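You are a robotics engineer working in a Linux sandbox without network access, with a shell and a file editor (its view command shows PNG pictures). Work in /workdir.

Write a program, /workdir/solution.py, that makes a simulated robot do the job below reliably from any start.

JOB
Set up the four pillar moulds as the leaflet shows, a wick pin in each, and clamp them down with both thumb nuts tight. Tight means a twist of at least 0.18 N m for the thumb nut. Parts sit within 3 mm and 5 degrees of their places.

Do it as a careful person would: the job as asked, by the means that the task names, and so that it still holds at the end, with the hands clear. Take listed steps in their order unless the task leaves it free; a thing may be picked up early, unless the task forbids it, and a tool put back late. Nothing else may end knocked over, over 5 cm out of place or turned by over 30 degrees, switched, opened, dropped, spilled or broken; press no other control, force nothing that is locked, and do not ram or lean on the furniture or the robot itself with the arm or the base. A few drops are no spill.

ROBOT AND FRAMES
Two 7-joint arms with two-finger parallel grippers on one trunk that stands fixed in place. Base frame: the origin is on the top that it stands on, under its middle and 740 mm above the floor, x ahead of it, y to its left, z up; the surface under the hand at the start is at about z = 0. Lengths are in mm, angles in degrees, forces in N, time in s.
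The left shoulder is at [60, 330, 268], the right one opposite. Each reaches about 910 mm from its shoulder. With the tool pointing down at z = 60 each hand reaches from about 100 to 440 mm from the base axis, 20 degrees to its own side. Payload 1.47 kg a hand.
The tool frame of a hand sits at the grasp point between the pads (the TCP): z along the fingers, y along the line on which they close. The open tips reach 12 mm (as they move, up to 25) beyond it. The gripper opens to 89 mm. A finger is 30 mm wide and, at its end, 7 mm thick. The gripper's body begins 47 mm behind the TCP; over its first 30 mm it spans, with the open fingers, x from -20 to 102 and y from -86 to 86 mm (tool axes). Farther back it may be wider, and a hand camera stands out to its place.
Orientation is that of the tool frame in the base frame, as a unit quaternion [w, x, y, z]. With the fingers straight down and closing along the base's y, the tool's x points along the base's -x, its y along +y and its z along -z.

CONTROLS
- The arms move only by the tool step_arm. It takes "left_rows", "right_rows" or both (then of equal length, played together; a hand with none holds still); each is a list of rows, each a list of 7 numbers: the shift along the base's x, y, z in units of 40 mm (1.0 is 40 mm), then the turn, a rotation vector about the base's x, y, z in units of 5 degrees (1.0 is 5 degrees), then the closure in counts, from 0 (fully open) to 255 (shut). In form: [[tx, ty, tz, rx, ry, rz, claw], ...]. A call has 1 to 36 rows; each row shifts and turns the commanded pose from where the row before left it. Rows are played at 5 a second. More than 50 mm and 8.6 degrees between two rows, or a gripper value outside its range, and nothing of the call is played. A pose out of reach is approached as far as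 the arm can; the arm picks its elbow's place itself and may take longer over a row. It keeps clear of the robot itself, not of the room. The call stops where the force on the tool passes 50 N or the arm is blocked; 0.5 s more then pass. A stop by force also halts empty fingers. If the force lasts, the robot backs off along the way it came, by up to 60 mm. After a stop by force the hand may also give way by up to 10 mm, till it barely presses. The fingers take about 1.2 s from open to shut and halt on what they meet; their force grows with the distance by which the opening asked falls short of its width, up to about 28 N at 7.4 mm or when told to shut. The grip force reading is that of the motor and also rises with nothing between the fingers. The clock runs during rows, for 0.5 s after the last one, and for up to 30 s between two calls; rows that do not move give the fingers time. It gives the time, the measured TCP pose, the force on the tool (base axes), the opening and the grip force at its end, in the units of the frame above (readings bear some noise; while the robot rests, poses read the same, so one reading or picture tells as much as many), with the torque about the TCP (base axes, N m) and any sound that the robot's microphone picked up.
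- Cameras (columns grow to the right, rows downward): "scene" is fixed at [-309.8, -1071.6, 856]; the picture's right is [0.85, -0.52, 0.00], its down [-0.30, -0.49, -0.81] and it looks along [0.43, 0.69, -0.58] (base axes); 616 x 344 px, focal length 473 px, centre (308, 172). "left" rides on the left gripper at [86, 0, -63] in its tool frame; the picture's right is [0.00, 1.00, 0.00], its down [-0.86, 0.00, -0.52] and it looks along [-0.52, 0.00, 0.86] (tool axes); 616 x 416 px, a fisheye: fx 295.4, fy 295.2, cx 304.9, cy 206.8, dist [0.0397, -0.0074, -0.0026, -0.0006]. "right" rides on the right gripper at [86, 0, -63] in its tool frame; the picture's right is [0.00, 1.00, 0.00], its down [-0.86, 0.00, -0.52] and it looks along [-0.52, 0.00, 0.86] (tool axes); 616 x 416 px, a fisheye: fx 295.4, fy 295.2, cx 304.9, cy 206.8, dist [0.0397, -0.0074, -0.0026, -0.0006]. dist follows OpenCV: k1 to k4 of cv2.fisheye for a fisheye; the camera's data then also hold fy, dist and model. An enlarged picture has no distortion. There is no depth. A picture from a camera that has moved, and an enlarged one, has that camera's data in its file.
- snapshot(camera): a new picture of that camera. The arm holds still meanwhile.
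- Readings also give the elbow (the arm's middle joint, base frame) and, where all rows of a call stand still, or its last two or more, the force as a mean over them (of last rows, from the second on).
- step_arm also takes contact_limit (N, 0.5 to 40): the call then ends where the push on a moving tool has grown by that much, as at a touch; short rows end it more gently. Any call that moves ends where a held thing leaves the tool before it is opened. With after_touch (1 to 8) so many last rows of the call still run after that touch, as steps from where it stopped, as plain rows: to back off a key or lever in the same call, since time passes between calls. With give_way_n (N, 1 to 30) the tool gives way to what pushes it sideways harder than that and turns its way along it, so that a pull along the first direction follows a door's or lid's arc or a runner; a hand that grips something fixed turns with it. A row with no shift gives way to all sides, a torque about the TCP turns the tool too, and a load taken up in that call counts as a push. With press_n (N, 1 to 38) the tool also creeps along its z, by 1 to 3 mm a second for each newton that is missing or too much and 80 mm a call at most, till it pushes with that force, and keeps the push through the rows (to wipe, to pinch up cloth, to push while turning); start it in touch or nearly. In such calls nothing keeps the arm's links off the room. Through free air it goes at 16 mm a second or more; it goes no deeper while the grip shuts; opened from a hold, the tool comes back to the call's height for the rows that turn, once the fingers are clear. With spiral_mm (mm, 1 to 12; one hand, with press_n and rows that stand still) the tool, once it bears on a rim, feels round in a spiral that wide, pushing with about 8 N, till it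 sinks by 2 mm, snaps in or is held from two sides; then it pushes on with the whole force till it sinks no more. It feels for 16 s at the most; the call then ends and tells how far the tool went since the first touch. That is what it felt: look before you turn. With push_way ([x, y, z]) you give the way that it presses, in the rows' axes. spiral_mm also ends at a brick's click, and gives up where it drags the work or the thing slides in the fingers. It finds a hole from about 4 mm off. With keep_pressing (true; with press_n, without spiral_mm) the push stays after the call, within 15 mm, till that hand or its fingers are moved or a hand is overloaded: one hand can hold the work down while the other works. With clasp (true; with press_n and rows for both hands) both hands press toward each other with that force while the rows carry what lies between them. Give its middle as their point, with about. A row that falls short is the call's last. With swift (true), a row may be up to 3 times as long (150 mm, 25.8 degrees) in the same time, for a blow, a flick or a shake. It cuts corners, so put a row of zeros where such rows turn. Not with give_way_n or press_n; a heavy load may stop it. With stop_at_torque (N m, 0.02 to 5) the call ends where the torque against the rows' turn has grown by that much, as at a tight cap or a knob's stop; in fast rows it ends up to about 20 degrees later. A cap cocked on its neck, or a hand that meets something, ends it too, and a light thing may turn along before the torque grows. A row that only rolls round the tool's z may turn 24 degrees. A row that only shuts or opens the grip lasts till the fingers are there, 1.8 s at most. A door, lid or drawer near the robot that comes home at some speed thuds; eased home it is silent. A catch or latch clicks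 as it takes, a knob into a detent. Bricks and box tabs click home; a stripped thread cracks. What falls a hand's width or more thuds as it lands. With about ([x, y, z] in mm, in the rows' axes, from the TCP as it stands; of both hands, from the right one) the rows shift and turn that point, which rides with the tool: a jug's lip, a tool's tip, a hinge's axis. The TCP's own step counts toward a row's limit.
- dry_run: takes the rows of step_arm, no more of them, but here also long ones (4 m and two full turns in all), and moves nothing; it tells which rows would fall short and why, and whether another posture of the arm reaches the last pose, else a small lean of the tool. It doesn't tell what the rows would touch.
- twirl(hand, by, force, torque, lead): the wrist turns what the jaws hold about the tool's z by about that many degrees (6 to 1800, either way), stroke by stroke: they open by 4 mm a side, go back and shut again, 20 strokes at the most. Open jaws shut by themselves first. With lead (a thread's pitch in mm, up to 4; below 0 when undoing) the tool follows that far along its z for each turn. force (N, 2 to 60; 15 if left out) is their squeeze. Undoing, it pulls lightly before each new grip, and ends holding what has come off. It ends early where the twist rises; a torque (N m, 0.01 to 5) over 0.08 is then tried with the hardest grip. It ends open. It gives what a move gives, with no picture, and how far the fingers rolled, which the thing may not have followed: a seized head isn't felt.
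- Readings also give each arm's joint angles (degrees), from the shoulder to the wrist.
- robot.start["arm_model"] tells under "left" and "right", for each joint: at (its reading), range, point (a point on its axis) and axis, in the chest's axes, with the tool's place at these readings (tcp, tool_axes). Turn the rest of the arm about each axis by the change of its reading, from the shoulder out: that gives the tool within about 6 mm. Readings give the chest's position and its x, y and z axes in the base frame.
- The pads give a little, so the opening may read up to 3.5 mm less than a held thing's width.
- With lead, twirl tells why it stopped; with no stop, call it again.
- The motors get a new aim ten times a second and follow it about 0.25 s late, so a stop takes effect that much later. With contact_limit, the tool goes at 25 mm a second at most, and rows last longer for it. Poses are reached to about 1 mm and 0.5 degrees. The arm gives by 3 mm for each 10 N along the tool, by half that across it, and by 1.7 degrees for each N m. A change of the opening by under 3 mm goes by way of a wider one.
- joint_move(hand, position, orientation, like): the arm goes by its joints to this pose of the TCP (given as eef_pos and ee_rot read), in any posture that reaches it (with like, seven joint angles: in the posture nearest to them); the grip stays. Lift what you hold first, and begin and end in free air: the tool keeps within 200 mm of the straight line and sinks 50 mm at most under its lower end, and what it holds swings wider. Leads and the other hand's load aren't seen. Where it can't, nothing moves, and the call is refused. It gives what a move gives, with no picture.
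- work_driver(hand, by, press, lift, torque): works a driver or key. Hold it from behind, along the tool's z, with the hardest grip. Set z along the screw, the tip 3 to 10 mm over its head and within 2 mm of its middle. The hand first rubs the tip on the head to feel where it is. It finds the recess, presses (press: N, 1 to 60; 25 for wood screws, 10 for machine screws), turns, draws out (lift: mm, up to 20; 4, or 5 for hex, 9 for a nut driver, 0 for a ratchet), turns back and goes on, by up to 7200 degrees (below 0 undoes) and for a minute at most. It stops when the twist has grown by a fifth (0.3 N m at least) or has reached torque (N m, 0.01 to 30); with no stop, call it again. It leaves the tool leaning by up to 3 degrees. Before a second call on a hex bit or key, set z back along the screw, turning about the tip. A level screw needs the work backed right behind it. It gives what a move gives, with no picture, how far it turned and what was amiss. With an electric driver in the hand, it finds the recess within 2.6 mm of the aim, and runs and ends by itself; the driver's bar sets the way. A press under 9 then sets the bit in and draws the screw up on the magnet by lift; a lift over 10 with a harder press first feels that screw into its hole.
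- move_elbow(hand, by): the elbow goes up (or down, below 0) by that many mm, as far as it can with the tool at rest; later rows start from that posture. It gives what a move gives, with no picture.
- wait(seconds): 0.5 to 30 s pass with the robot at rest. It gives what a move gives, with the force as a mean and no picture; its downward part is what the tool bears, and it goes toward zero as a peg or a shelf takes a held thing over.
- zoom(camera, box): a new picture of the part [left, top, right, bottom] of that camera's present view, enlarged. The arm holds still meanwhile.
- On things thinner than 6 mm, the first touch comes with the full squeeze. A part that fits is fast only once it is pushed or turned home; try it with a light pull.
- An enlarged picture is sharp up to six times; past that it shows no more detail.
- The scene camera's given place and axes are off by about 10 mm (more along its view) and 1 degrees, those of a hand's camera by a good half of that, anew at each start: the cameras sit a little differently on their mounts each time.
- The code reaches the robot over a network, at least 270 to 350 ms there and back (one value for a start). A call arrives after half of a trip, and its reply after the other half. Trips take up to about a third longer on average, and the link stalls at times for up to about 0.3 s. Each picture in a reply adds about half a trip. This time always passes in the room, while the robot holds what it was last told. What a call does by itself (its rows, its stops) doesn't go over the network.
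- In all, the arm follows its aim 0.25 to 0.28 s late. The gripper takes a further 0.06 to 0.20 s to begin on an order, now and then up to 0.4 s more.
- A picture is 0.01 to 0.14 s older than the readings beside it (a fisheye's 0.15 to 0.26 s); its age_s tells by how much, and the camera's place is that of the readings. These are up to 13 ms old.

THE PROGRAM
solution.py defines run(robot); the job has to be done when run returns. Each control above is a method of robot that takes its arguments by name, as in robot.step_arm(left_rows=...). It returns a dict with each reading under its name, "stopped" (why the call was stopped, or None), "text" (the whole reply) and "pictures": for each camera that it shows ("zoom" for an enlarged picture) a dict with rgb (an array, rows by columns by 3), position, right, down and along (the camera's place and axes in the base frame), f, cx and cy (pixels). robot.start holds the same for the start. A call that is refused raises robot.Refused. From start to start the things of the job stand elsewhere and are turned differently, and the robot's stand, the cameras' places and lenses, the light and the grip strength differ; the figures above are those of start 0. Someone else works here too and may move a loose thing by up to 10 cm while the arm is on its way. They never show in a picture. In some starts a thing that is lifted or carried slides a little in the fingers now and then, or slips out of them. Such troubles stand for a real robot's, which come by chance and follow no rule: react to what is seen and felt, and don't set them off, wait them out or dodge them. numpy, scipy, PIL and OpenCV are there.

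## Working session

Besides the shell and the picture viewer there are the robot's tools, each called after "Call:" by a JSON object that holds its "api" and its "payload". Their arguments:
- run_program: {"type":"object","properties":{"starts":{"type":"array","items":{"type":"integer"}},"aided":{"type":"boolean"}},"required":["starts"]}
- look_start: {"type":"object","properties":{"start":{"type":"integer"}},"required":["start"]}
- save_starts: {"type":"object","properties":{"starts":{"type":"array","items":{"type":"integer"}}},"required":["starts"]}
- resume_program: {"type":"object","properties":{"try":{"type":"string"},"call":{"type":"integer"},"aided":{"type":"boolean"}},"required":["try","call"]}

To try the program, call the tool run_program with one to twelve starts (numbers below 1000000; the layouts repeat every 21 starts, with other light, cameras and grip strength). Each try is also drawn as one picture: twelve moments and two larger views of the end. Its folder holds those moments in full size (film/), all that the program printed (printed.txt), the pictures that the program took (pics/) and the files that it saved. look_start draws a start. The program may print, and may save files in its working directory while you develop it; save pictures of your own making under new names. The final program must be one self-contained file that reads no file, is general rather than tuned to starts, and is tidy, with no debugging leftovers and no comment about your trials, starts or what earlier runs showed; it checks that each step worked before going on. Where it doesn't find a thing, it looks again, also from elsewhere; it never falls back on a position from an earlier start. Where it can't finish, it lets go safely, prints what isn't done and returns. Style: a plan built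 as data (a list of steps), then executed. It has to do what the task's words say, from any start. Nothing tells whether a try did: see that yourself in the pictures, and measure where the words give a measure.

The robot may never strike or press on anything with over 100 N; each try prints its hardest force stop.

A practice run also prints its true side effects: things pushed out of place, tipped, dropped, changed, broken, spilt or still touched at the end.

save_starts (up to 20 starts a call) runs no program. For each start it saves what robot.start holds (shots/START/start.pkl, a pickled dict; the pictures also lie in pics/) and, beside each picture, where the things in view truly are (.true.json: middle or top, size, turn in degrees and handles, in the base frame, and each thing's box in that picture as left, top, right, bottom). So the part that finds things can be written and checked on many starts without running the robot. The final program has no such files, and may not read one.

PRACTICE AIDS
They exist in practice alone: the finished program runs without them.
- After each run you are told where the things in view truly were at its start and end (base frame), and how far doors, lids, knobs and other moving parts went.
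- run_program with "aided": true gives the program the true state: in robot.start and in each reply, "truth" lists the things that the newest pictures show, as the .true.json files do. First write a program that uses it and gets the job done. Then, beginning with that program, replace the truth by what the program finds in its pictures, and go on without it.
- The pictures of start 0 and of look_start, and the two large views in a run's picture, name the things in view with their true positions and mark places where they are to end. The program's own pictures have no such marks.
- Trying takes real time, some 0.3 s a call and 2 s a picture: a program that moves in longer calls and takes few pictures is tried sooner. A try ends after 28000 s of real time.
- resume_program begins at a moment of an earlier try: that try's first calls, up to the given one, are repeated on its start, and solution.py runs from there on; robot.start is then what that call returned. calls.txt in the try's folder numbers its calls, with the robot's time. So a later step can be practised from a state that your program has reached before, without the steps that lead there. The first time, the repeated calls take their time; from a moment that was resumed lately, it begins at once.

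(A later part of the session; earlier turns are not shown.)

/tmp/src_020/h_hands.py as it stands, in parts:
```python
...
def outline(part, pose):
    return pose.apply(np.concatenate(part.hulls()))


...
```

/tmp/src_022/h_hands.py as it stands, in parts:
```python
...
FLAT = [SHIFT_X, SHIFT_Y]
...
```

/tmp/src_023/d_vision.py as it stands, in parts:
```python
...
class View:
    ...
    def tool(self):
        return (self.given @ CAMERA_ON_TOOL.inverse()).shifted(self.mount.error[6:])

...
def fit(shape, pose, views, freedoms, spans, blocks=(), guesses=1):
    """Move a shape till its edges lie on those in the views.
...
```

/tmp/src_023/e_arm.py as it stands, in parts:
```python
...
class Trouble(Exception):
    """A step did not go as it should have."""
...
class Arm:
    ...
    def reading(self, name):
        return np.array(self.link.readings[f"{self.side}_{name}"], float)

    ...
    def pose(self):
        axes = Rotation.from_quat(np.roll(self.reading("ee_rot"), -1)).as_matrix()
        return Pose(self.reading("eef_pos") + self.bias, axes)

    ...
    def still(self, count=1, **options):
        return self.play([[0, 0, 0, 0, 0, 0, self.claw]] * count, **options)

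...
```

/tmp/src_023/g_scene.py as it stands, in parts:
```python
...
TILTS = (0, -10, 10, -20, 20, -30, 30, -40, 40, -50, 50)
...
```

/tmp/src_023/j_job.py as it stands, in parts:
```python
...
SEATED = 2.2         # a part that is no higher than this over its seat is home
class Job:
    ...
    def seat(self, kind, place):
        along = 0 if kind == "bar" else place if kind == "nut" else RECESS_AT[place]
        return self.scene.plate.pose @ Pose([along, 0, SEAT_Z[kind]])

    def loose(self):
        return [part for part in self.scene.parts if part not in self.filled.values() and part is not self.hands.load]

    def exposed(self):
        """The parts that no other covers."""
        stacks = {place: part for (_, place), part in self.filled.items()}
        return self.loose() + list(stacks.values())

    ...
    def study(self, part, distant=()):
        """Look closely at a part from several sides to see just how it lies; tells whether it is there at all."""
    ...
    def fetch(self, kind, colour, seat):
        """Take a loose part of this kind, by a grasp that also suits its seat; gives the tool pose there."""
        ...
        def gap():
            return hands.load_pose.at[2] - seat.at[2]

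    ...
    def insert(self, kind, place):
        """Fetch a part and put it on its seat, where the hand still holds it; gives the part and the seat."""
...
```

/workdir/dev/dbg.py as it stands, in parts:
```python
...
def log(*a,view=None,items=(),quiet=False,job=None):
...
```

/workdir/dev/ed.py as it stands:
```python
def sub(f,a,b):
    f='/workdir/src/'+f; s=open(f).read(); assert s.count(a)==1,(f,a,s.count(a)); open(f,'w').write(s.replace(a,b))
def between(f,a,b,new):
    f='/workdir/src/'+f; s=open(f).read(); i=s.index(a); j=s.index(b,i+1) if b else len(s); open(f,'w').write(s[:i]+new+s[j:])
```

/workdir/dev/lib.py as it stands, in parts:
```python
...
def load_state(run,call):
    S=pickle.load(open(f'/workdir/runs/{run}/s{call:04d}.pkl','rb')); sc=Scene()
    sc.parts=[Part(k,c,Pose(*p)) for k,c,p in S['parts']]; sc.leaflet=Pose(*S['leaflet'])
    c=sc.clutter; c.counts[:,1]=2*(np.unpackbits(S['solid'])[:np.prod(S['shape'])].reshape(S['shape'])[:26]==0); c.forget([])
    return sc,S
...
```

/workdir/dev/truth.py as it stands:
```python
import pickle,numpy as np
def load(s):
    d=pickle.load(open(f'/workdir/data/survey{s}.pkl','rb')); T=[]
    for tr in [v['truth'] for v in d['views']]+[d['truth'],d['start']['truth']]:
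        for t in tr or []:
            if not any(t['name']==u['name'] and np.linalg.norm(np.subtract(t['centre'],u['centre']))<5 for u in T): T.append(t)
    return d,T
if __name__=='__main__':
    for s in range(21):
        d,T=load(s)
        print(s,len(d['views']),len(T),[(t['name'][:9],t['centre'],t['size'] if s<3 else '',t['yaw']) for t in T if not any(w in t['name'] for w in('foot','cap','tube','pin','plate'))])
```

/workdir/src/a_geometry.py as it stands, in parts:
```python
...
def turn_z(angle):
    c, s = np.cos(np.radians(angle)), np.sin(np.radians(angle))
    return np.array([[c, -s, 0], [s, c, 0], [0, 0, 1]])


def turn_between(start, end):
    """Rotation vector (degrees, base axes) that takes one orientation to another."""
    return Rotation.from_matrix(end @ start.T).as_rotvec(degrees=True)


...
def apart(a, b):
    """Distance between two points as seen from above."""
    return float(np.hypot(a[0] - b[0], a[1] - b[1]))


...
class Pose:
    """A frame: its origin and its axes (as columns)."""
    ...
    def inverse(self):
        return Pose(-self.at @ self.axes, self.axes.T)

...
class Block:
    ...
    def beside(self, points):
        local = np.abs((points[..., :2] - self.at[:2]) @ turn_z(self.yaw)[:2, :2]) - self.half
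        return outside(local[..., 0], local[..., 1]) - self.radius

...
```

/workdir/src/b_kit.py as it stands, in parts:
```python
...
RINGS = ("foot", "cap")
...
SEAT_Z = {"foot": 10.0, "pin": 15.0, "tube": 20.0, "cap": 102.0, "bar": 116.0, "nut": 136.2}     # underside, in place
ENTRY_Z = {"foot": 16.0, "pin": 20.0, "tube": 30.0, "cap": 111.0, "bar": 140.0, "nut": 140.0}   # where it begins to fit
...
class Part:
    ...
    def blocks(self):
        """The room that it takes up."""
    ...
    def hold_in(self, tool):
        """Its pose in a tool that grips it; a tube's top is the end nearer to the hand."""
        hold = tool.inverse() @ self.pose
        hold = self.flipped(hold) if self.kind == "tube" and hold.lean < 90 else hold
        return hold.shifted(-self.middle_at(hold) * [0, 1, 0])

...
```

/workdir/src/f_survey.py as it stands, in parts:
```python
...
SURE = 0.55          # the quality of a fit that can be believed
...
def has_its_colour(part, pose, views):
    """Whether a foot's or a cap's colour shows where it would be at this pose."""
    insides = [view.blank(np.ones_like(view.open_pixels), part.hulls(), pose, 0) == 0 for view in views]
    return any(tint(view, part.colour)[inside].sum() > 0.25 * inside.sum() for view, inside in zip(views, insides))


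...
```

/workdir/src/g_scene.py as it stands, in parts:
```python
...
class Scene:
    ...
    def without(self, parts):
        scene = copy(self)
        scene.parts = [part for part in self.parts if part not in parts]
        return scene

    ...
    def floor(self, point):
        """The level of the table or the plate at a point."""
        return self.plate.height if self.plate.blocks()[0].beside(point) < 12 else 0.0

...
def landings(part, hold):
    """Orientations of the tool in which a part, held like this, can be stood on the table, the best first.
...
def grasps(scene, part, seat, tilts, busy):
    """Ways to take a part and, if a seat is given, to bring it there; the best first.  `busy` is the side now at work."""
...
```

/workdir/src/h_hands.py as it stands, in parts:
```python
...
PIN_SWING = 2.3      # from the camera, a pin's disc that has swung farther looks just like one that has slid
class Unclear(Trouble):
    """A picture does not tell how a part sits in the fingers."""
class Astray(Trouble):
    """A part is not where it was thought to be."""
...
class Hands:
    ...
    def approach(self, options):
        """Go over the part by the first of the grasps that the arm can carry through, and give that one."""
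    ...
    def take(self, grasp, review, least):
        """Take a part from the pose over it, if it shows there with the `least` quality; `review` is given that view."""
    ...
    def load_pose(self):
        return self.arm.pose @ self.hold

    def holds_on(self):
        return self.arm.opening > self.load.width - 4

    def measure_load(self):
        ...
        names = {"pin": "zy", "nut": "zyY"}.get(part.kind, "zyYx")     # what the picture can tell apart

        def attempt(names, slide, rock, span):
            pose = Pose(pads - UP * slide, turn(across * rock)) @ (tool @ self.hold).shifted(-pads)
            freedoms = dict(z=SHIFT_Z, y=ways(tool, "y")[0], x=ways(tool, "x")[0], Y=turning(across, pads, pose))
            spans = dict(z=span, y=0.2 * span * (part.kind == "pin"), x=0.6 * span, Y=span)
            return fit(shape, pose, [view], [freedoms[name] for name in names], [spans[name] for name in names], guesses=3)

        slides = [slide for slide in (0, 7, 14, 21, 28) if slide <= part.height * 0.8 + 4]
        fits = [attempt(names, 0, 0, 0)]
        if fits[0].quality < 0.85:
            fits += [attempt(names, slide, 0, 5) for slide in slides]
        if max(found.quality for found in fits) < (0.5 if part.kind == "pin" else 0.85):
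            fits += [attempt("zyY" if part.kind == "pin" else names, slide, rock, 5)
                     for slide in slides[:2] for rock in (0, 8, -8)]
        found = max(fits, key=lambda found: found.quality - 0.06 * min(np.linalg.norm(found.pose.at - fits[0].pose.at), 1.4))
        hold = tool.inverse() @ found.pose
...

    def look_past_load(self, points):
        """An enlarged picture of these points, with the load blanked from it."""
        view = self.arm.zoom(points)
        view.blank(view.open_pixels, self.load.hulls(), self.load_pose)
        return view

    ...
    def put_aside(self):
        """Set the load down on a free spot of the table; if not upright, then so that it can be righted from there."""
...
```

```bash
cd /workdir; cat src/j_job.py; cat dev/dbg.py dev/x_mix.py /tmp/modes.py
```

```text
# ----------------------------------------------------------------- the steps

SUPPORT = {"pin": "foot", "tube": "foot", "cap": "tube"}
TIGHT = 0.28         # N m, well over the 0.18 that count as tight
SEATED = 2.2         # a part that is no higher than this over its seat is home


class Job:
    """The state of the work, and the actions that the plan's steps name."""

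    def __init__(self, robot):
        self.scene = Scene()
        self.hands = Hands(robot, self.scene)
        self.filled = {}         # the part in each place, by its kind and that place
        self.lost = []           # parts that have to be found again
        self.vouched = []        # parts that were studied closely during this step

    def seat(self, kind, place):
        along = 0 if kind == "bar" else place if kind == "nut" else RECESS_AT[place]
        return self.scene.plate.pose @ Pose([along, 0, SEAT_Z[kind]])

    def loose(self):
        return [part for part in self.scene.parts if part not in self.filled.values() and part is not self.hands.load]

    def exposed(self):
        """The parts that no other covers."""
        stacks = {place: part for (_, place), part in self.filled.items()}
        return self.loose() + list(stacks.values())

    def move_plate(self, pose):
        change = pose @ self.scene.plate.pose.inverse()
        for part in [self.scene.plate, *self.filled.values()]:
            part.pose = change @ part.pose

    def move_stud(self, along, at):
        """Take the plate to lie with one stud at this place, and the other as near to its own as can be."""
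        direction = unit((at - self.scene.plate.pose.apply([-along, 0, 0])) * [1, 1, 0]) * np.sign(along)
        self.move_plate(Pose(at * [1, 1, 0] - along * direction, turn_z(heading(direction))))

    def presence(self, part, views, span=3):
        """How well a part shows where it is thought to be; 1 if these views do not show that place."""
        freedoms = [*FLAT, TURN_Z] if part.kind in ("plate", "bar") or not part.upright else FLAT
        found = fit(part.shape, part.pose, nearest_views(views, part.pose, 3), freedoms, [span, span, 1][:len(freedoms)],
                    self.scene.blocks([part]))
        return found.quality if found.share > 0.5 else 1.0

    def review(self, view, target):
        """Make sure that the parts round one that is about to be taken have not been moved."""
        for part in self.loose():
            if part is not target and part not in self.vouched and apart(part.pose.at, target.pose.at) < 180:
                quality = self.presence(part, [view])
                log("review", part, quality, quiet=quality > 0.5, view=view if quality < 0.5 else None, items=[(part.shape, part.pose)])
                if quality < 0.25:
                    raise Astray(part)

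    # -- finding again

    def study(self, part, distant=()):
        """Look closely at a part from several sides to see just how it lies; tells whether it is there at all."""
        hands, side = self.hands, "left" if part.middle[1] > 0 else "right"
        points, along = part.outline(part.pose), np.concatenate(part.hulls())[:, 0]
        if part.kind == "bar":
            looks = [(points[along * end > 90], part.pose.yaw + flank * np.array([90, 60, 120, 30, 150]))
                     for end, flank in ((-1, 1), (1, 1), (1, -1), (-1, -1))]
        else:
            looks = [(points, heading(part.middle - SHOULDER[side]) + angle + np.array([0, 25, -25])) for angle in (60, 180, 300)]
        close, wide = [], []
        for points, yaws in looks:
            hands.use(side)
            view = hands.look_at(np.vstack([points + 12, points - 12]), yaws, 140)
            if view:
                close.append(view)
                wide.append(hands.arm.snapshot())
        views = close if len(close) > 1 else close + nearest_views(distant, part.pose)
        found = lie_of(part, views, self.scene.blocks_near(part, part.middle))
        for view in close:
            log("study", part, found.pose.at, found.pose.yaw, found.pose.lean, found.quality, found.share, view=view, items=[(part.shape, found.pose)])
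        if found.quality < SURE or found.share < 0.35:
            return False
        part.pose = found.pose
        self.vouched.append(part)
        self.scene.carve(wide)
        self.scene.clutter.forget([Block(part.middle, 30, 0)] if part.kind == "bar" else part.blocks())
        return True

    def search(self, part, views, free, tried):
        """Study the places where a part may be, but for those `tried` before; tells whether it was found."""
        was, known = part.pose, [other for other in self.scene.parts if other not in self.lost]
        stayed = part in self.filled.values() or self.presence(part, views) > 0.35
        for poses in (lambda: [was] * stayed, lambda: likely_poses(part, views, known, free)[:4]):
            for part.pose in poses():
                if all(name != str(part) or apart(at, part.middle) > 10 for name, at in tried):
                    if self.study(part, views) and not any(other.coincides(part) for other in known):
                        if np.linalg.norm(part.middle - part.middle_at(was)) > 4 or part.pose.lean > 6:
                            self.filled = {key: other for key, other in self.filled.items() if other is not part}
                        return True
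                    tried.append((str(part), part.middle))
        part.pose = was
        return False

    def look_again(self):
        """Find the parts that have gone astray, and any other that is no longer in its place."""
        scene, views, tried = self.scene, [], []
        for twist, count in ((0, 4), (35, 16), (-35, 16)):
            views += station_views(self.hands, twist, self.lost[0].middle, count)
            if scene.plate in self.lost or self.presence(scene.plate, views) < 0.45:
                found = Part("plate")
                if not locate([found], views):
                    self.move_plate(found.pose)
            self.lost += [part for part in self.exposed() if part not in self.lost and self.presence(part, views) < 0.35]
            self.lost = [part for part in self.lost if part is not scene.plate]
            log("again", [str(part) for part in self.lost])
            free = (MAP[..., 0] > 0) & (clear_of_leaflet(scene.leaflet, MAP) > 14)
            if twist >= 0:
                free &= scene.clutter.distance(MAP) > 2
            for part in list(self.lost):
                if self.search(part, views, free, tried) or part in self.filled.values():
                    self.lost.remove(part)
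            if not self.lost:
                return
        raise Stuck(f"the {self.lost[0]} is nowhere to be seen")

    def recover(self, trouble):
        """Get the hand free and the picture of the scene right after something went wrong."""
        hands = self.hands
        if isinstance(trouble, Astray) and trouble.part not in self.lost:
            self.lost.append(trouble.part)
        if hands.load and not hands.holds_on():
            hands.load.pose = Pose(hands.load_pose.at * [1, 1, 0], turn_z(hands.load_pose.yaw))
            self.lost = [hands.load] + [part for part in self.lost if part is not hands.load]
            hands.load = None
        hands.withdraw()
        if hands.load:
            hands.put_aside()
        if self.lost:
            self.look_again()
        else:
            hands.park()

    # -- fetching

    def take(self, grasp):
        self.hands.take(grasp, self.review, 0.2 if grasp.part in self.vouched else 0.5)

    def fetch(self, kind, colour, seat):
        """Take a loose part of this kind, by a grasp that also suits its seat; gives the tool pose there."""
        hands, plate = self.hands, self.scene.plate
        for part in self.loose():
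            if part is not plate and plate.blocks()[0].beside(part.outline(part.pose)).min() < 0:
                self.shift([part])
        parts = [part for part in self.loose() if part.kind == kind and part.colour in (None, colour)]
        for _ in range(3):
            if kind == "bar" and not self.study(parts[0]):
                raise Astray(parts[0])
            tilts = (0,) if kind == "nut" else [tilt for tilt in TILTS if abs(tilt) <= 20]
            options = [grasps(self.scene, part, seat, tilts, hands.side) for part in parts if part.upright]
            options = min(filter(None, options), key=lambda options: options[0].cost, default=None)
            grasp = options and options[0].cost < 45 and hands.approach(options)
            if grasp:
                self.take(grasp)
                return grasp.drop
            self.shift(parts)
        raise Trouble(f"no grasp brings the {parts[0]} to its place")

    def shift(self, parts):
        """Stand one of these parts on a free spot, where it is easier to take."""
        hands = self.hands
        options = [grasps(self.scene, part, None, TILTS, hands.side) for part in parts]
        for choice in sorted(filter(None, options), key=lambda options: options[0].cost):
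            grasp = hands.approach(choice)
            if grasp:
                self.take(grasp)
                return hands.put_aside()
        raise Astray(parts[0], "is out of the fingers' reach")

    def study_studs(self):
        """Look closely at the tops of both studs, and take the plate's place from them."""
        hands = self.hands
        hands.use("left" if self.scene.of_kind("bar")[0].pose.at[1] > 0 else "right")
        for along in (-STUD_AT, STUD_AT):
            top = self.scene.plate.pose @ Pose([along, 0, STUD_TOP])
            points = top.apply([[10, 10, 0], [-10, -10, 0], [10, -10, -24], [-10, 10, -24]])
            view = hands.look_at(points, tool_yaw(hands.arm.pose) + np.array([0, 45, -45, 90, -90, 180]), 60)
            found = fit(STUD_SHAPE, top, [view] if view else [], FLAT, [6, 6], guesses=3)
            log("stud", found.pose.at - top.at, found.quality, view=view, items=[(STUD_SHAPE, found.pose)])
            if found.quality < 0.45:
                raise Astray(self.scene.plate)
            self.move_stud(along, found.pose.at)

    # -- setting in

    def find_seat(self, kind, place):
        """The seat's pose, as a picture from over it shows what the part goes into."""
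        seat, plate = self.seat(kind, place), self.scene.plate
        if kind == "bar":
            return seat
        support = self.filled.get((SUPPORT.get(kind), place), plate)
        shape, pose = (STUD_SHAPE, seat.shifted(UP * (STUD_TOP - seat.at[2]))) if kind == "nut" else (support.shape, support.pose)
        view = self.hands.look_past_load(Pose([*seat.at[:2], ENTRY_Z[kind]]).apply(36 * np.vstack([np.eye(3), -np.eye(3)]) * [1, 1, 0.5]))
        blocks = [block for block in self.scene.blocks([self.hands.load, support]) if not block.is_under(seat.at)]
        found = fit(shape, pose, [view], FLAT, [5, 5], blocks, guesses=3)
        log("seat", found.pose.at - pose.at, found.quality, found.points, view=view, items=[(shape, found.pose)])
        if found.quality < 0.45:
            raise Astray(support)
        if kind == "nut":
            self.move_stud(place, found.pose.at)
        elif support is plate:
            self.move_plate(plate.pose.shifted(found.pose.at - pose.at))
        else:
            support.pose = found.pose
            return Pose([*support.pose.at[:2], seat.at[2]], seat.axes)
        return self.seat(kind, place)

    def bring(self, kind, place, drop):
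        """Carry the load over its seat and let it down till it touches; gives the seat."""
        hands, arm, seat = self.hands, self.hands.arm, self.seat(kind, place)
        stack = max([ENTRY_Z[kind]] + [block.top for block in self.scene.blocks([hands.load]) if block.is_under(seat.at)])

        def over(height):
            return hands.tool_for(seat, drop).shifted(UP * (height - seat.at[2]))

        high = over(max(stack + 30, STUD_TOP + 12))
        if apart(arm.pose.at, high.at) < 12:
            arm.move(Pose([*arm.pose.at[:2], high.at[2]], arm.pose.axes), high, stride=25)
        else:
            hands.travel(high)
        hands.measure_load()
        if not rated(self.scene, hands.load, arm.side, [over(seat.at[2] + 1)], 3, seat.at):
            raise Trouble(f"the {hands.load} has slid too far in the fingers")
        arm.move(over(stack + 30))
        seat = self.find_seat(kind, place)
        ready = over(ENTRY_Z[kind] + 4)
        arm.move(over(stack + 27), over(ENTRY_Z[kind] + 20), stride=25)
        if not arm.feel(ready, 5):
            arm.settle(ready)
            log("ready", arm.pose.at - ready.at, turn_between(ready.axes, arm.pose.axes))
            arm.feel(over(seat.at[2] - (30 if kind == "pin" else 6)), 5, 2.5)
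        log("touch", arm.pose.at - over(seat.at[2]).at, arm.reading("ft_force"))
        return seat

    def push_home(self, seat, search):
        """Tell whether the load is on its seat, after a light push and, if allowed, a search by touch."""
        hands, arm, kind = self.hands, self.hands.arm, self.hands.load.kind

        def gap():
            return hands.load_pose.at[2] - seat.at[2]

        if gap() > SEATED / 2:
            arm.still(4, press_n=8, push_way=[0, 0, -1])
            log("press", gap(), arm.reading("ft_force"))
        if gap() > SEATED and (search or gap() < ENTRY_Z[kind] - SEAT_Z[kind] - 1):
            arm.still(2, press_n=10, spiral_mm=3, push_way=[0, 0, -1])
            log("spiral", gap(), arm.reading("ft_force"), self.hands.link.readings["stopped"])
        if not hands.holds_on():
            raise Astray(hands.load)
        return -3 < gap() <= (10 if kind == "bar" else SEATED)

    def confirm(self, part, seat):
        """See that a part which was let go stands on its seat."""
        hands, points = self.hands, part.outline(seat)
        for angle in (None, 70, -140):
            if part.kind == "bar":
                view = hands.look_at(points, [seat.yaw + 90, seat.yaw - 90], 110 + (angle or 0) / 3) and hands.arm.snapshot()
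            else:
                view = hands.arm.zoom(points) if angle is None else hands.look_at(points, [tool_yaw(hands.arm.pose) + angle])
            blocks = self.scene.blocks_near(part, seat.at)
            found = fit(part.shape, part.pose, [view] if view else [], [*FLAT, SHIFT_Z, TURN_X, TURN_Y], [2, 2, 3, 0, 0], blocks, 4)
            log("check", found.pose.at - seat.at, found.pose.lean, found.quality, view=view, items=[(part.shape, found.pose)])
            if found.quality > 0.55 and np.linalg.norm((found.pose.at - seat.at) * [1, 1, 0.8]) < 3 and found.pose.lean < 4:
                part.pose = fit(part.shape, seat, [view], FLAT, [1.5, 1.5], blocks).pose if part.kind != "bar" else seat
                return
        if found.quality < 0.7:
            raise Astray(part)
        part.pose = found.pose
        raise Trouble(f"the {part} is not on its seat")

    def insert(self, kind, place):
        """Fetch a part and put it on its seat, where the hand still holds it; gives the part and the seat."""
        drop = self.fetch(kind, place, self.seat(kind, place))
        part = self.hands.load
        for attempt in range(4):
            seat = self.bring(kind, place, drop)
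            if self.push_home(seat, attempt > 0):
                return part, Pose(seat.at, turn_z(self.hands.load_pose.yaw))
        raise Trouble(f"the {part} would not go in")

    def set_in(self, kind, place):
        """Put a part of this kind in its place."""
        if kind == "bar":
            self.study_studs()
        part, seat = self.insert(kind, place)
        self.hands.let_go()
        part.pose = seat
        self.confirm(part, seat)
        self.filled[kind, place] = part

    # -- the nuts

    def gauge(self, place):
        """Find the nut under the open fingers from two sides; gives how far it stands over the bar."""
        arm, nut = self.hands.arm, self.filled["nut", place]
        points = np.vstack([nut.outline(nut.pose) + 5 * way for way in (-1, 1)])
        views = [arm.zoom(points)]
        arm.play(arm.rows_along([arm.pose.nudged(TURN_Z * (100 if spin(arm.side, arm.pose) < 180 else -100))]))
        views.append(arm.zoom(points))
        found = fit(nut.shape, nut.pose, views, [*FLAT, SHIFT_Z], [6, 6, 6], guesses=3)
        for view in views:
            log("gauge", found.pose.at - nut.pose.at, found.pose.at[2], found.quality, view=view, items=[(nut.shape, found.pose)])
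        if found.quality < 0.45:
            raise Astray(nut)
        self.move_stud(place, found.pose.at)
        nut.pose = found.pose
        return nut.pose.at[2] - CLAMPED_Z

    def go_to_nut(self, place):
        """Bring the open fingers over a nut on its stud, unless they are round it."""
        hands, nut = self.hands, self.filled["nut", place]
        if not hands.arm or apart(hands.arm.pose.at, nut.pose.at) > 8 or hands.arm.pose.at[2] > nut.top + 30:
            options = grasps(self.scene, nut, None, (0,), hands.side)
            if not options or not hands.approach(options):
                raise Trouble("the fingers cannot get at the nut")
            self.gauge(place)

    def turn_nut(self, place, degrees, **options):
        """Put the fingers round a nut and turn it; tells whether the twist rose, and how far it has yet to go."""
        arm, nut = self.hands.arm, self.filled["nut", place]
        grip = grip_pose(nut, Pose(nut.pose.at, turn_z(tool_yaw(arm.pose))), GRIP_Z["nut"], 0)
        arm.feel(grip, 6)
        arm.settle(grip, 0.5)
        stopped = arm.twirl(degrees, **options) or ""
        return "twist" in stopped or "too hard" in stopped, self.gauge(place)

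    def screw_on(self, kind, place):
        """Put a nut on its stud and start it on the thread."""
        nut, seat = self.insert(kind, place)
        nut.pose, self.hands.load = seat, None
        self.filled[kind, place] = nut
        self.hands.arm.twirl(450)
        self.gauge(place)

    def run_down(self, kind, place):
        """Screw a nut down till it all but meets the bar; alone, it would lever the other end up."""
        self.go_to_nut(place)
        gap = self.filled[kind, place].pose.at[2] - CLAMPED_Z
        for _ in range(8):
            if gap < 1.1:
                return
            bound, gap = self.turn_nut(place, min(900, 360 * (gap - 0.6) / PITCH))
            if bound and gap > 3:
                _, gap = self.turn_nut(place, -400)
            elif bound:
                return
        raise Trouble("the nut does not run down its thread")

    def tighten(self, kind, place):
        self.go_to_nut(place)
        for _ in range(3):
            bound, gap = self.turn_nut(place, 720, torque=TIGHT)
            if bound and gap < 2:
                return
        raise Trouble("the nut does not come tight")


import pickle
np.set_printoptions(precision=2,suppress=True,linewidth=200)
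_N=[0]
_C=[0]; _call=Link.call
def _counted(self,control,**k):
    _C[0]+=1; return _call(self,control,**k)
Link.call=_counted
def _P(p): return (p.at,p.axes)
def dump_state(job):
    h=job.hands; sc=job.scene
    pickle.dump(dict(parts=[(p.kind,p.colour,_P(p.pose)) for p in sc.parts],leaflet=_P(sc.leaflet),solid=np.packbits(sc.clutter.solid),shape=sc.clutter.solid.shape,
        filled={k:sc.parts.index(p) for k,p in job.filled.items()},side=h.arm and h.arm.side,
        arms={s:(a.mount.error,np.mean(a.biases,axis=0),a.claw,{k:v for k,v in a.lens.items() if k!='rgb'}) for s,a in h.arms.items()}),open('s%04d.pkl'%_C[0],'wb'))
def log(*a,view=None,items=(),quiet=False,job=None):
    if quiet: return
    tag=''
    if job: dump_state(job); tag='call %d t=%d'%(_C[0],job.hands.link.readings['time'])
    if view is not None:
        _N[0]+=1; tag='[%03d]'%_N[0]
        im=view.rgb.copy()
        cv2.drawContours(im,cv2.findContours(view.open_pixels,cv2.RETR_LIST,cv2.CHAIN_APPROX_NONE)[0],-1,(0,255,255),1)
        for shape,pose in items:
            P=shape.seen_from(pose.inverse().apply(view.eye.at),np.linalg.norm(view.eye.at-pose.at)<.45*view.focal[0])[0]
            if len(P):
              for u,v in view.project(pose.apply(P)):
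                if 0<=u<im.shape[1] and 0<=v<im.shape[0]: cv2.circle(im,(int(round(u)),int(round(v))),1,(255,0,255),-1)
        cv2.putText(im,tag+str(a[0]),(5,20),0,.7,(255,255,0),2)
        cv2.imwrite('o%03d.jpg'%_N[0],im[...,::-1])
        pickle.dump(dict(rgb=view.rgb,position=view.given.at,right=view.given.axes[:,0],down=view.given.axes[:,1],along=view.given.axes[:,2],f=view.focal[0],fy=view.focal[1],cx=view.centre[0],cy=view.centre[1],dist=view.distortion,model='fisheye' if view.distortion is not None else None,error=view.mount.error,opening=view.opening,poses=[(p.at,p.axes) for _,p in items]),open('v%03d.pkl'%_N[0],'wb'))
    open('log.txt','a').write(' '.join(str(round(x,2)) if isinstance(x,float) else str(x) for x in (*a,tag))+'\n')

PLATES=np.array([[339,-93],[394,105],[253,66],[375,73],[319,65],[342,173],[388,191],[369,118],[248,138],[325,89],[368,16],[302,-14],[400,124],[327,130],[329,174],[388,119],[376,129],[374,146],[386,88],[332,46],[378,-83]])
import os,traceback
INJECT=[]; RNG=np.random.default_rng(0)
_travel=Hands.travel
def _dropping(self,goal):
    if self.load and INJECT and INJECT[0][0]==self.load.kind and (INJECT[0][1] in (None,self.load.colour)):
        INJECT.pop(0); arm=self.arm; poses=self.route(goal)
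        if poses:
            rows=arm.rows_along(poses); k=int(RNG.integers(1,max(len(rows)-2,2))); rows=[list(r) for r in rows[:k+2]]
            for r in rows[k:]: r[6]=float(max(0,(FULL_OPENING-self.load.width-25)/CLAW_STEP))
            arm.play(rows); arm.still(2) if False else None
            arm.play([[0,0,0,0,0,0,rows[-1][6]]]*2); arm.set_fingers(0)
            log("INJECT",self.load,self.load_pose.at,k,len(poses),arm.opening)
            raise Trouble("dropped on purpose")
    _travel(self,goal)
Hands.travel=_dropping
def drop_tests(job,kinds):
    hands,sc=job.hands,job.scene
    for kind in kinds:
        colour=COLOURS[RNG.integers(4)]; place={"nut":STUD_AT,"bar":None}.get(kind,colour)
        INJECT[:]=[(kind,None)]; trouble=None; part=None; log("STEP drop",kind,colour,job=job)
        try:
          for n in range(7):
            try:
                if trouble:
                    job.recover(trouble); trouble=None
                if part is None or INJECT:
                    seat=job.seat(kind,place); drop=job.fetch(kind,colour,seat); part=hands.load
                    hands.travel(hands.tool_for(seat,drop).shifted(UP*(152-seat.at[2])))
                else:
                    log("STEP regain",part,part.pose.at,part.pose.lean,job=job)
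                    for _ in range(3):
                        if part.upright and sc.plate.blocks()[0].beside(part.outline(part.pose)).min()>=0: break
                        job.shift([part]); 
                        if kind=="bar" and not job.study(part): raise Astray(part)
                    if not job.study(part) or not part.upright: raise Astray(part)
                    log("RESULT ok",part,n); job.vouched.clear(); break
            except Trouble as t:
                log("TROUBLE",t); trouble=t
          else: raise Stuck("too many")
        except Stuck as t:
            log("RESULT fail",part,t,job=job)
            if hands.load: return
            job.lost.clear()
            if part: sc.parts.remove(part)
_work=work
def work(job,plan):
    global RNG
    layout=int(np.argmin(np.linalg.norm(PLATES-job.scene.plate.pose.at[:2],axis=1))); RNG=np.random.default_rng(int(abs(job.scene.plate.pose.at[0])*1e4))
    mode=MODES.get(layout); log("MODE",layout,mode,os.getcwd())
    if mode and mode[0]=="drop": return drop_tests(job,mode[1])
    if mode: INJECT[:]=mode[1]
    _work(job,plan)
MODES={7:("drop",["pin","tube","cap","pin","nut","foot"]),10:("drop",["tube","pin","nut","cap","tube","bar"]),15:("drop",["cap","pin","tube","foot","nut","pin"]),20:("drop",["nut","tube","pin","bar","cap","tube"]),
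 3:("inj",[("pin",None),("cap","green")]),9:("inj",[("tube","yellow"),("nut",None)]),14:("inj",[("foot","green"),("tube","blue"),("bar",None)])}
```

```bash
cd /workdir; cat dev/ed.py; cat dev/lib.py; cat dev/lg.sh; cat dev/chk.py
```

```text
def sub(f,a,b):
    f='/workdir/src/'+f; s=open(f).read(); assert s.count(a)==1,(f,a,s.count(a)); open(f,'w').write(s.replace(a,b))
def between(f,a,b,new):
    f='/workdir/src/'+f; s=open(f).read(); i=s.index(a); j=s.index(b,i+1) if b else len(s); open(f,'w').write(s[:i]+new+s[j:])
import glob,sys,os,pickle,time
os.environ.setdefault('OMP_NUM_THREADS','1')
def log(*a,**k): pass
for f in sorted(glob.glob('/workdir/src/*.py')): exec(compile(open(f).read(),f,'exec'))
sys.path.insert(0,'/workdir/dev')
from truth import load
np.set_printoptions(precision=2,suppress=True,linewidth=170)
def overlay(view,items,scale=1):
    im=cv2.resize(view.rgb,None,fx=scale,fy=scale,interpolation=cv2.INTER_CUBIC).copy()
    m=cv2.resize(view.open_pixels,None,fx=scale,fy=scale,interpolation=cv2.INTER_NEAREST)
    cv2.drawContours(im,cv2.findContours(m,cv2.RETR_LIST,cv2.CHAIN_APPROX_NONE)[0],-1,(0,255,255),1)
    for shape,pose in items:
        P=shape.seen_from(pose.inverse().apply(view.eye.at),np.linalg.norm(view.eye.at-pose.at)<.45*view.focal[0])[0]
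        for u,v in (view.project(pose.apply(P))+.5)*scale-.5:
            if 0<=u<im.shape[1] and 0<=v<im.shape[0]: cv2.circle(im,(int(round(u)),int(round(v))),1,(255,0,255),-1)
    return im
def save(ims,cols=3,out='/tmp/t.png'):
    h=max(i.shape[0] for i in ims); w=max(i.shape[1] for i in ims); cols=min(cols,len(ims)); rows=(len(ims)+cols-1)//cols
    W=np.zeros((h*rows,w*cols,3),np.uint8)
    for k,i in enumerate(ims):
        if i.ndim==2: i=np.dstack([i]*3)
        W[k//cols*h:k//cols*h+i.shape[0],k%cols*w:k%cols*w+i.shape[1]]=np.clip(i,0,255)
    cv2.imwrite(out,W[...,::-1])

def getv(run,n):
    d=pickle.load(open(f'/workdir/runs/{run}/v{n:03d}.pkl','rb')); m=Mount(); m.error=d['error']; return View(d,m,d['opening']),[Pose(*p) for p in d['poses']]
def crop(v,items,c,half,scale):
    im=overlay(v,items,scale); u=(v.project(np.array(c,float))*scale).astype(int); h=half*scale
    im=cv2.copyMakeBorder(im,h,h,h,h,0); return im[max(u[1],0):u[1]+2*h,max(u[0],0):u[0]+2*h]
def survey_views(s):
    d,T=load(s); M={k:Mount() for k in SIDES}
    for k,e in pickle.load(open(f'/workdir/data/mount{s}.pkl','rb')).items(): M[k].error=e
    return [View(v['pic'],M[v['hand']]) for v in d['views']],T
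def mosaic(V,z=0):
    L=[from_above(v,v.rgb,z) for v in V]; g=np.stack(np.meshgrid(MAP_X,MAP_Y),-1)
    D=np.array([np.where(seen,np.linalg.norm(g-v.eye.at[:2],axis=2),1e4) for v,(im,seen) in zip(V,L)])
    A=np.array([im for im,_ in L]); k=D.argmin(0)
    return np.take_along_axis(A,k[None,...,None],0)[0]*(D.min(0)<1e4)[...,None].astype(np.uint8)
def survey_parts(s):
    P,L=pickle.load(open(f'/workdir/data/parts{s}.pkl','rb')); return [Part(k,c,Pose(a,x)) for k,c,a,x in P],Pose(*L)
def load_state(run,call):
    S=pickle.load(open(f'/workdir/runs/{run}/s{call:04d}.pkl','rb')); sc=Scene()
    sc.parts=[Part(k,c,Pose(*p)) for k,c,p in S['parts']]; sc.leaflet=Pose(*S['leaflet'])
    c=sc.clutter; c.counts[:,1]=2*(np.unpackbits(S['solid'])[:np.prod(S['shape'])].reshape(S['shape'])[:26]==0); c.forget([])
    return sc,S
def height_map(sc):
    h=sc.clutter.solid.sum(0)*12; im=cv2.applyColorMap(np.uint8(np.clip(h,0,255)),cv2.COLORMAP_JET)[...,::-1].copy(); im[h==0]=255
    for b in sc.blocks()+ROBOT_BLOCKS: im[np.abs(b.beside(sc.clutter.map))<2.5]=0
    return cv2.resize(im,None,fx=2,fy=2,interpolation=cv2.INTER_NEAREST).transpose(1,0,2)[::-1,::-1]
def why(sc,part,side,tool,play=7):
    pts=np.vstack([tool.apply(hand_points(open_width(part,g),5)) for g in (0,play)])
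    blocks=[b for b in sc.blocks([part]) if not b.is_under(part.pose.at)]
    back,along,up=sc.leaflet.inverse().apply(pts).T; s,c=np.sin(np.radians(LEAFLET_LEAN)),np.cos(np.radians(LEAFLET_LEAN))
    P=[posture(side,tool.shifted(UP*r)) for r in (0,160)]
    return dict(spin=spin(side,tool),parts=min(b.distance(pts).min() for b in blocks),robot=min(b.distance(pts).min() for b in ROBOT_BLOCKS),
      leaf=outside(up*s-back*c,np.abs(along)-LEAFLET_HALF,up-LEAFLET_LENGTH*c).min()-3,wall=sc.leaflet.at[0]+LEAFLET_DEPTH-pts[:,0].max(),clut=sc.clutter.distance(pts).min(),
      arm=min(arm_room(side,pts+UP*r) for r in (0,110)),low=pts[:,2].min(),strain=max(p[1] for p in P) if all(P) else -1)
def run_views(run,S=None):
    V=[];sides=[]
    for l in open(f'/workdir/runs/{run}/log.txt'):
        if l.startswith('station'): sides.append((l.split()[1],int(l.split('[')[-1].split(']')[0])))
        elif l.startswith('found'): break
    M={s:Mount() for s in SIDES}
    for side,n in sides:
        v=getv(run,n)[0]; v.mount=M[side]
        if S: v.mount.error=S['arms'][side][0]; v.open_pixels=v.mask_hand()
        V.append(v)
    return V,M
def first_state(run): return load_state(run,int(sorted(glob.glob(f'/workdir/runs/{run}/s0*.pkl'))[0][-8:-4]))
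def rough_views(run):
    """station views with the mounts as they are after the first calibration (cached)"""
    views,M=run_views(run); f=f'/workdir/data/rough_{run}.pkl'
    if not os.path.exists(f):
        learn_mounts(list(M.values()), views, rough_rings(views), ((16, 0.3), (6, 0.5), (3, 0.7))); pickle.dump({k:m.error for k,m in M.items()},open(f,'wb'))
    for k,e in pickle.load(open(f,'rb')).items(): M[k].error=e
    for v in views: v.open_pixels=v.mask_hand()
    return views
#!/bin/bash
# lg.sh RUN [from-pattern] : compact log
f=/workdir/runs/$1/log.txt
if [ -n "$2" ]; then sed -n "/$2/,\$p" $f; else cat $f; fi | cut -c1-150 | grep -v "^station\|^close" | awk '/^dry/{d++; if(d<=1)print; next}{d=0; print}' | head -${3:-60}
import ast,builtins,symtable
src=open('/workdir/solution.py').read()
st=symtable.symtable(src,'s','exec'); G={s.get_name() for s in st.get_symbols() if s.is_assigned() or s.is_imported() or s.is_namespace()}|set(dir(builtins))
def walk(t):
    for s in t.get_symbols():
        if s.is_global() and s.is_referenced() and s.get_name() not in G and t.get_name()!='top': print('undefined',t.get_name(),s.get_name())
    for c in t.get_children(): walk(c)
walk(st)
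T=ast.parse(src); defs={n.name for n in ast.walk(T) if isinstance(n,(ast.FunctionDef,ast.ClassDef))}|{t.id for n in T.body if isinstance(n,ast.Assign) for x in n.targets for t in ast.walk(x) if isinstance(t,ast.Name)}
used={n.id for n in ast.walk(T) if isinstance(n,ast.Name) and isinstance(n.ctx,ast.Load)}|{n.attr for n in ast.walk(T) if isinstance(n,ast.Attribute)}
print('unused:',sorted(d for d in defs-used if not d.startswith('__')))
```

```bash
cd /workdir; grep -h -B1 -A1 "^press" runs/023_start{23,67,69,59,51}/log.txt | grep -v "^--" | cut -c1-140 | head -70
```

```text
touch [0.37 0.29 3.57] [-0.4 -0.4 -0.2] 
press 0.07 [-1.5  3.   7. ] 
check [-0.16 -0.19 -1.1 ] 0.25 0.77 [034]
touch [-0.55  0.92  4.89] [ 0.2 -0.2  0.3] 
press 3.19 [ 0.5 -5.3  5.6] 
stopped stopped in row 2 (right hand): it sank and bears again, or is held from two sides; the commanded pose is now the measured one None 
touch [-0.19  0.96  3.71] [ 0.3 -0.2  1.1] 
press 0.01 [-0.3 -0.7  2.9] 
check [-0.5  -0.53  0.6 ] 0.13 0.93 [051]
touch [0.74 0.19 3.29] [ 0.6 -0.7  0.6] 
press -0.31 [-1.2 -1.1  7.3] 
check [ 1.06 -0.37  0.33] 0.31 0.87 [055]
touch [-0.27 -0.73  2.79] [-0.8  0.9 -1.1] 
press -0.3 [-0.9 -1.9  9. ] 
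check [-0.16 -0.13 -1.14] 0.23 0.97 [063]
touch [ 0.95 -0.32  4.47] [-0.8  0.4  1. ] 
press 3.37 [-3.7  3.6  7.2] 
spiral -1.21 [-1.7  0.7  9.3] None 
touch [ 0.22 -0.04  3.28] [ 1.1 -0.1  0.2] 
press -0.22 [-0.1 -1.2  7.5] 
check [-1.01  1.56 -1.13] 0.23 0.97 [093]
touch [-0.23 -0.01  7.76] [ 0.  -0.4 -0.2] 
press 7.35 [-2.9  2.   6.6] 
stopped stopped in row 2 (left hand): it sank and bears again, or is held from two sides; the commanded pose is now the measured one None 
touch [ 0.21 -1.1   3.9 ] [-0.3  0.2  0.6] 
press 0.2 [-1.  -0.1 -1.6] 
check [-0.82 -1.92 -1.46] 0.17 0.98 [057]
touch [-1.54  0.75  9.67] [-0.3  0.3  2.1] 
press 9.27 [-1.2  2.7  9.8] 
hold [ 0.   -0.11 -2.67] [-0.  0. -0.] 0.67 0.78 [065]
touch [ 0.02 -0.24  9.57] [0.3 1.1 0. ] 
press 9.16 [-0.9  2.3  8.3] 
stopped stopped in row 2 (left hand): it sank and bears again, or is held from two sides; the commanded pose is now the measured one None 
touch [ 0.19 -0.96 12.  ] [-0.5  0.3  0.6] 
press 12.0 [-0.7  1.8  7. ] 
spiral 10.59 [2.  1.7 7.4] None 
touch [ 0.67 -1.8  17.21] [-0.1 -0.6  1.2] 
press 17.1 [0.3 2.  6.3] 
spiral 15.6 [1.9 2.2 8.5] None 
touch [0.6  0.38 4.58] [ 0.  -0.8  0.6] 
press 4.08 [-1.9 -1.1  8.1] 
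hold [-0.01 -0.64 -0.54] [-0.  0.  0.] 0.93 0.93 [079]
touch [-2.03  0.66  9.29] [-0.6  0.7 -0.2] 
press 8.99 [-0.4  0.4  6. ] 
stopped stopped in row 2 (left hand): it sank and bears again, or is held from two sides; the commanded pose is now the measured one None 
touch [-1.36  0.58  8.89] [ 0.7 -0.8 -0.1] 
press 7.49 [-1.  -1.1  7. ] 
stopped stopped in row 2 (left hand): it sank and bears again, or is held from two sides; the commanded pose is now the measured one None 
touch [ 1.01 -0.3   8.55] [-0.8 -0.8  0. ] 
press 8.09 [-0.9 -2.7  6. ] 
stopped stopped in row 2 (left hand): it sank and bears again, or is held from two sides; the commanded pose is now the measured one None 
touch [ 0.41 -0.16  4.27] [-0.1  0.7  0.4] 
press 2.19 [-3.8  2.   5.2] 
check [ 0.06  0.35 -1.01] 1.02 0.93 [043]
touch [-0.64 -0.74  4.02] [ 0.1 -0.3 -0.1] 
press 2.31 [ 0.6 -0.4 -0.5] 
spiral -0.26 [ 7.2 -3.4  6. ] None 
touch [ 0.01 -0.18  4.8 ] [ 0.3 -0.1  0.1] 
press 4.61 [-3.  -1.5  6.8] 
stopped stopped in row 2 (right hand): it sank and bears again, or is held from two sides; the commanded pose is now the measured one None 
touch [0.64 0.06 3.3 ] [0.7 0.1 0.4] 
press -0.09 [-0.8 -1.1  8.5] 
check [ 0.81 -0.22 -1.  ] 0.47 0.96 [085]
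touch [ 0.13 -0.26  6.92] [-0.6  0.9 -0.4] 
press 6.62 [-2.2  0.   6.5] 
stopped stopped in row 2 (left hand): it sank and bears again, or is held from two sides; the commanded pose is now the measured one None 
```

```bash
cd /workdir; cat > /tmp/e1.py <<'EOF'
import sys; sys.path.insert(0,'dev')
from ed import *
between('h_hands.py','        slides = [slide for slide in (0, 7','    def look_past_load','''        if part.kind == "pin":
            found = attempt("yY", 0, 0, 5)
            hold = tool.inverse() @ found.pose
            log("swing", hold.at - self.hold.at, found.quality, view=view, items=[(shape, found.pose)])
            if found.quality > 0.6 and -7 < hold.at[0] - self.hold.at[0] < PIN_SWING:
                self.hold = hold
                return
        slides = [slide for slide in (0, 7, 14, 21, 28) if slide <= part.height * 0.8 + 4]
        fits = [attempt(names, 0, 0, 0)]
        if fits[0].quality < 0.85:
            fits += [attempt(names, slide, 0, 5) for slide in slides]
        if max(found.quality for found in fits) < (0.5 if part.kind == "pin" else 0.85):
            fits += [attempt("zyY" if part.kind == "pin" else names, slide, rock, 5)
                     for slide in slides[:2] for rock in (0, 8, -8)]
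        found = max(fits, key=lambda found: found.quality - 0.06 * min(np.linalg.norm(found.pose.at - fits[0].pose.at), 1.4))
        log("hold", (tool.inverse() @ found.pose).at - self.hold.at, turn_between(self.hold.axes, (tool.inverse() @ found.pose).axes), fits[0].quality, found.quality, view=view, items=[(shape, found.pose)])
        if found.quality >= 0.5:
            self.hold = tool.inverse() @ found.pose
        if found.quality < 0.5 or part.kind == "pin":
            raise Unclear(f"the {part} does not sit well in the fingers")

''')
sub('j_job.py','''        if found.quality < SURE or found.share < 0.35:
            return False
''','''        if found.quality < SURE or found.share < (0.2 if part.kind == "bar" else 0.5) \\
                or part.kind in RINGS and not has_its_colour(part, found.pose, views):
            return False
''')
sub('j_job.py','apart(at, part.middle) > 10 for name','np.linalg.norm(at - part.middle) > 10 for name')
sub('j_job.py','''            hands.load.pose = Pose(hands.load_pose.at * [1, 1, 0], turn_z(hands.load_pose.yaw))
''','''            at = hands.load_pose.at
            hands.load.pose = Pose([*at[:2], self.scene.floor(at)], turn_z(hands.load_pose.yaw))
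''')
between('j_job.py','    def fetch(','    def study_studs','''    def fetch(self, kind, colour, seat):
        """Take a loose part of this kind, by a grasp that also suits its seat; gives the tool pose there."""
        hands = self.hands
        parts = [part for part in self.loose() if part.kind == kind and part.colour in (None, colour)]
        for _ in range(8):
            strays = [part for part in self.loose() if self.is_on_plate(part)]
            if strays:
                self.shift(strays)
                continue
            if kind == "bar" and not self.study(parts[0]):
                raise Astray(parts[0])
            tilts = (0,) if kind == "nut" else [tilt for tilt in TILTS if abs(tilt) <= 20]
            options = [grasps(self.scene, part, seat, tilts, hands.side) for part in parts if part.upright]
            options = min(filter(None, options), key=lambda options: options[0].cost, default=None)
            grasp = options and options[0].cost < 45 and hands.approach(options)
            if grasp:
                self.take(grasp)
                return grasp.drop
            self.shift(parts)
        raise Trouble(f"no grasp brings the {parts[0]} to its place")

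    def is_on_plate(self, part):
        plate = self.scene.plate
        return part is not plate and plate.blocks()[0].beside(part.outline(part.pose)).min() < 0

    def in_the_way(self, part):
        """The neighbours of a part that keep the fingers from it."""
        def has_grasp(gone):
            return bool(grasps(self.scene.without(gone), part, None, TILTS[::2], self.hands.side))

        near = [other for other in self.exposed() if other.kind != "plate" and other is not part
                and min(block.beside(part.middle) for block in other.blocks()) < 130]
        if not near or not has_grasp(near):
            return []
        for other in sorted(near, key=lambda other: (other in self.loose(), -apart(other.middle, part.middle))):
            if has_grasp([one for one in near if one is not other]):
                near.remove(other)
        return near

    def shift(self, parts, make_room=True):
        """Stand one of these parts on a free spot, where it is easier to take; or else one that is in their way."""
        hands = self.hands
        options = [grasps(self.scene, part, None, TILTS, hands.side) for part in parts]
        for choice in sorted(filter(None, options), key=lambda options: options[0].cost):
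            grasp = hands.approach(choice)
            if grasp:
                self.take(grasp)
                self.vacate(grasp.part)
                hands.put_aside()
                if not grasp.part.upright and not self.study(grasp.part):
                    raise Astray(grasp.part)
                return
        neighbours = make_room and self.in_the_way(parts[0])
        if not neighbours:
            raise Astray(parts[0], "is out of the fingers' reach")
        self.shift(neighbours, False)

''')
sub('j_job.py','''                            self.filled = {key: other for key, other in self.filled.items() if other is not part}
''','''                            self.vacate(part)
''')
sub('j_job.py','''    def move_plate(self, pose):''','''    def vacate(self, part):
        self.filled = {key: other for key, other in self.filled.items() if other is not part}

    def move_plate(self, pose):''')
between('j_job.py','        if gap() > SEATED / 2:','        if not hands.holds_on():\n            raise Astray(hands.load)\n        return -3','''        for _ in range(3):
            if gap() > SEATED / 2 and arm.reading("ft_force")[2] < 5:
                arm.still(4, press_n=8, push_way=[0, 0, -1])
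                log("press", gap(), arm.reading("ft_force"))
        entered = gap() < ENTRY_Z[kind] - SEAT_Z[kind] - 1
        if gap() > SEATED and (search or entered):
            arm.still(2, press_n=10, spiral_mm=2 if entered else 3, push_way=[0, 0, -1])
            log("spiral", gap(), arm.reading("ft_force"), self.hands.link.readings["stopped"])
''')
sub('j_job.py','return -3 < gap()','return -5 < gap()')
sub('j_job.py','[2, 2, 3, 0, 0], blocks, 4)','[4, 4, 3, 0, 0], blocks, 4)')
sub('j_job.py','''            if found.quality > 0.55 and np.linalg.norm((found.pose.at - seat.at) * [1, 1, 0.8]) < 3 and found.pose.lean < 4:
                part.pose = fit(part.shape, seat, [view], FLAT, [1.5, 1.5], blocks).pose if part.kind != "bar" else seat
''','''            if found.quality > SURE and sits_on(found.pose, seat):
                part.pose = fit(part.shape, seat, [view], FLAT, [4, 4], blocks, 3).pose if part.kind != "bar" else seat
''')
sub('j_job.py','''

class Job:''','''

def sits_on(pose, seat):
    """Whether a part at this pose is down on a seat, which may have been pushed along a little."""
    return apart(pose.at, seat.at) < 6 and abs(pose.at[2] - seat.at[2]) < 2.8 and pose.lean < 4


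class Job:''')
sub('j_job.py','''        """Put a part of this kind in its place."""
        if kind == "bar":''','''        """Put a part of this kind in its place, unless one turns out to sit there."""
        for part in self.loose():
            if part.kind == kind and part.colour in (None, place) and sits_on(part.pose, self.seat(kind, place)):
                self.filled[kind, place] = part
                return
        if kind == "bar":''')
EOF
python3 /tmp/e1.py && dev/build.sh dev/dbg.py && python3 dev/chk.py
```

```text
2322 solution.py
unused: ['run']
```

```bash
cd /workdir; cat > /tmp/t1.py <<'EOF'
exec(open('/workdir/dev/lib.py').read())
import types
def job_of(sc,S):
    j=Job.__new__(Job); j.scene=sc; j.hands=types.SimpleNamespace(side=S['side'],load=None,scene=sc); j.filled={k:sc.parts[i] for k,i in S['filled'].items()}; j.lost=[]; j.vouched=[]; return j
cases=[('023_start28',137),('023_start31',244),('023_start36',406),('023_start36',594),('023_start62',312)]
cases+=[('023_start45',int(sorted(glob.glob('/workdir/runs/023_start45/s0*.pkl'))[-1][-8:-4]))]
for run,call in cases:
    sc,S=load_state(run,call); j=job_of(sc,S)
    for p in j.loose():
        if p.kind!='plate' and p.kind!='bar' and (not p.upright or j.is_on_plate(p)):
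            t=time.time(); G=grasps(sc,p,None,TILTS,S['side']); t1=time.time()-t
            print(run,call,p,p.middle,round(p.pose.lean),'grasps',[(g.side,round(g.cost),round(180-g.pick.lean),landings(p,p.hold_in(g.pick))[0][0]) for g in G[:4]],round(t1,1))
            if not G:
                t=time.time(); print('   in way',[(str(o),o.middle) for o in j.in_the_way(p)],round(time.time()-t,1))
EOF
python3 /tmp/t1.py
```

```text
023_start28 137 pin [ 550.82 -152.36    8.11] 95 grasps [('right', 137, 0, 1), ('left', 139, 0, 1), ('right', 143, 10, 1), ('left', 145, 20, 1)] 1.7
023_start31 244 pin [ 514.39 -240.11    7.97] 95 grasps [('right', 108, 0, 1), ('right', 114, 10, 1), ('left', 116, 10, 1), ('right', 133, 28, 1)] 2.0
023_start36 406 blue foot [343.75 359.3   20.2 ] 90 grasps [] 1.6
   in way [('red tube', array([300.26, 360.06,  44.61]))] 4.2
023_start36 594 nut [136.26  -8.31  13.96] 90 grasps [('right', 102, 0, 1), ('left', 106, 0, 1), ('right', 110, 0, 1), ('left', 114, 0, 1)] 1.6
023_start62 312 blue tube [423.27 -12.72  30.08] 90 grasps [('right', 50, 40, 0), ('right', 51, 40, 0), ('left', 51, 40, 0), ('left', 53, 40, 0)] 3.9
023_start45 519 pin [412.63 -62.03  19.99] 77 grasps [] 2.3
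   in way [] 1.6
```

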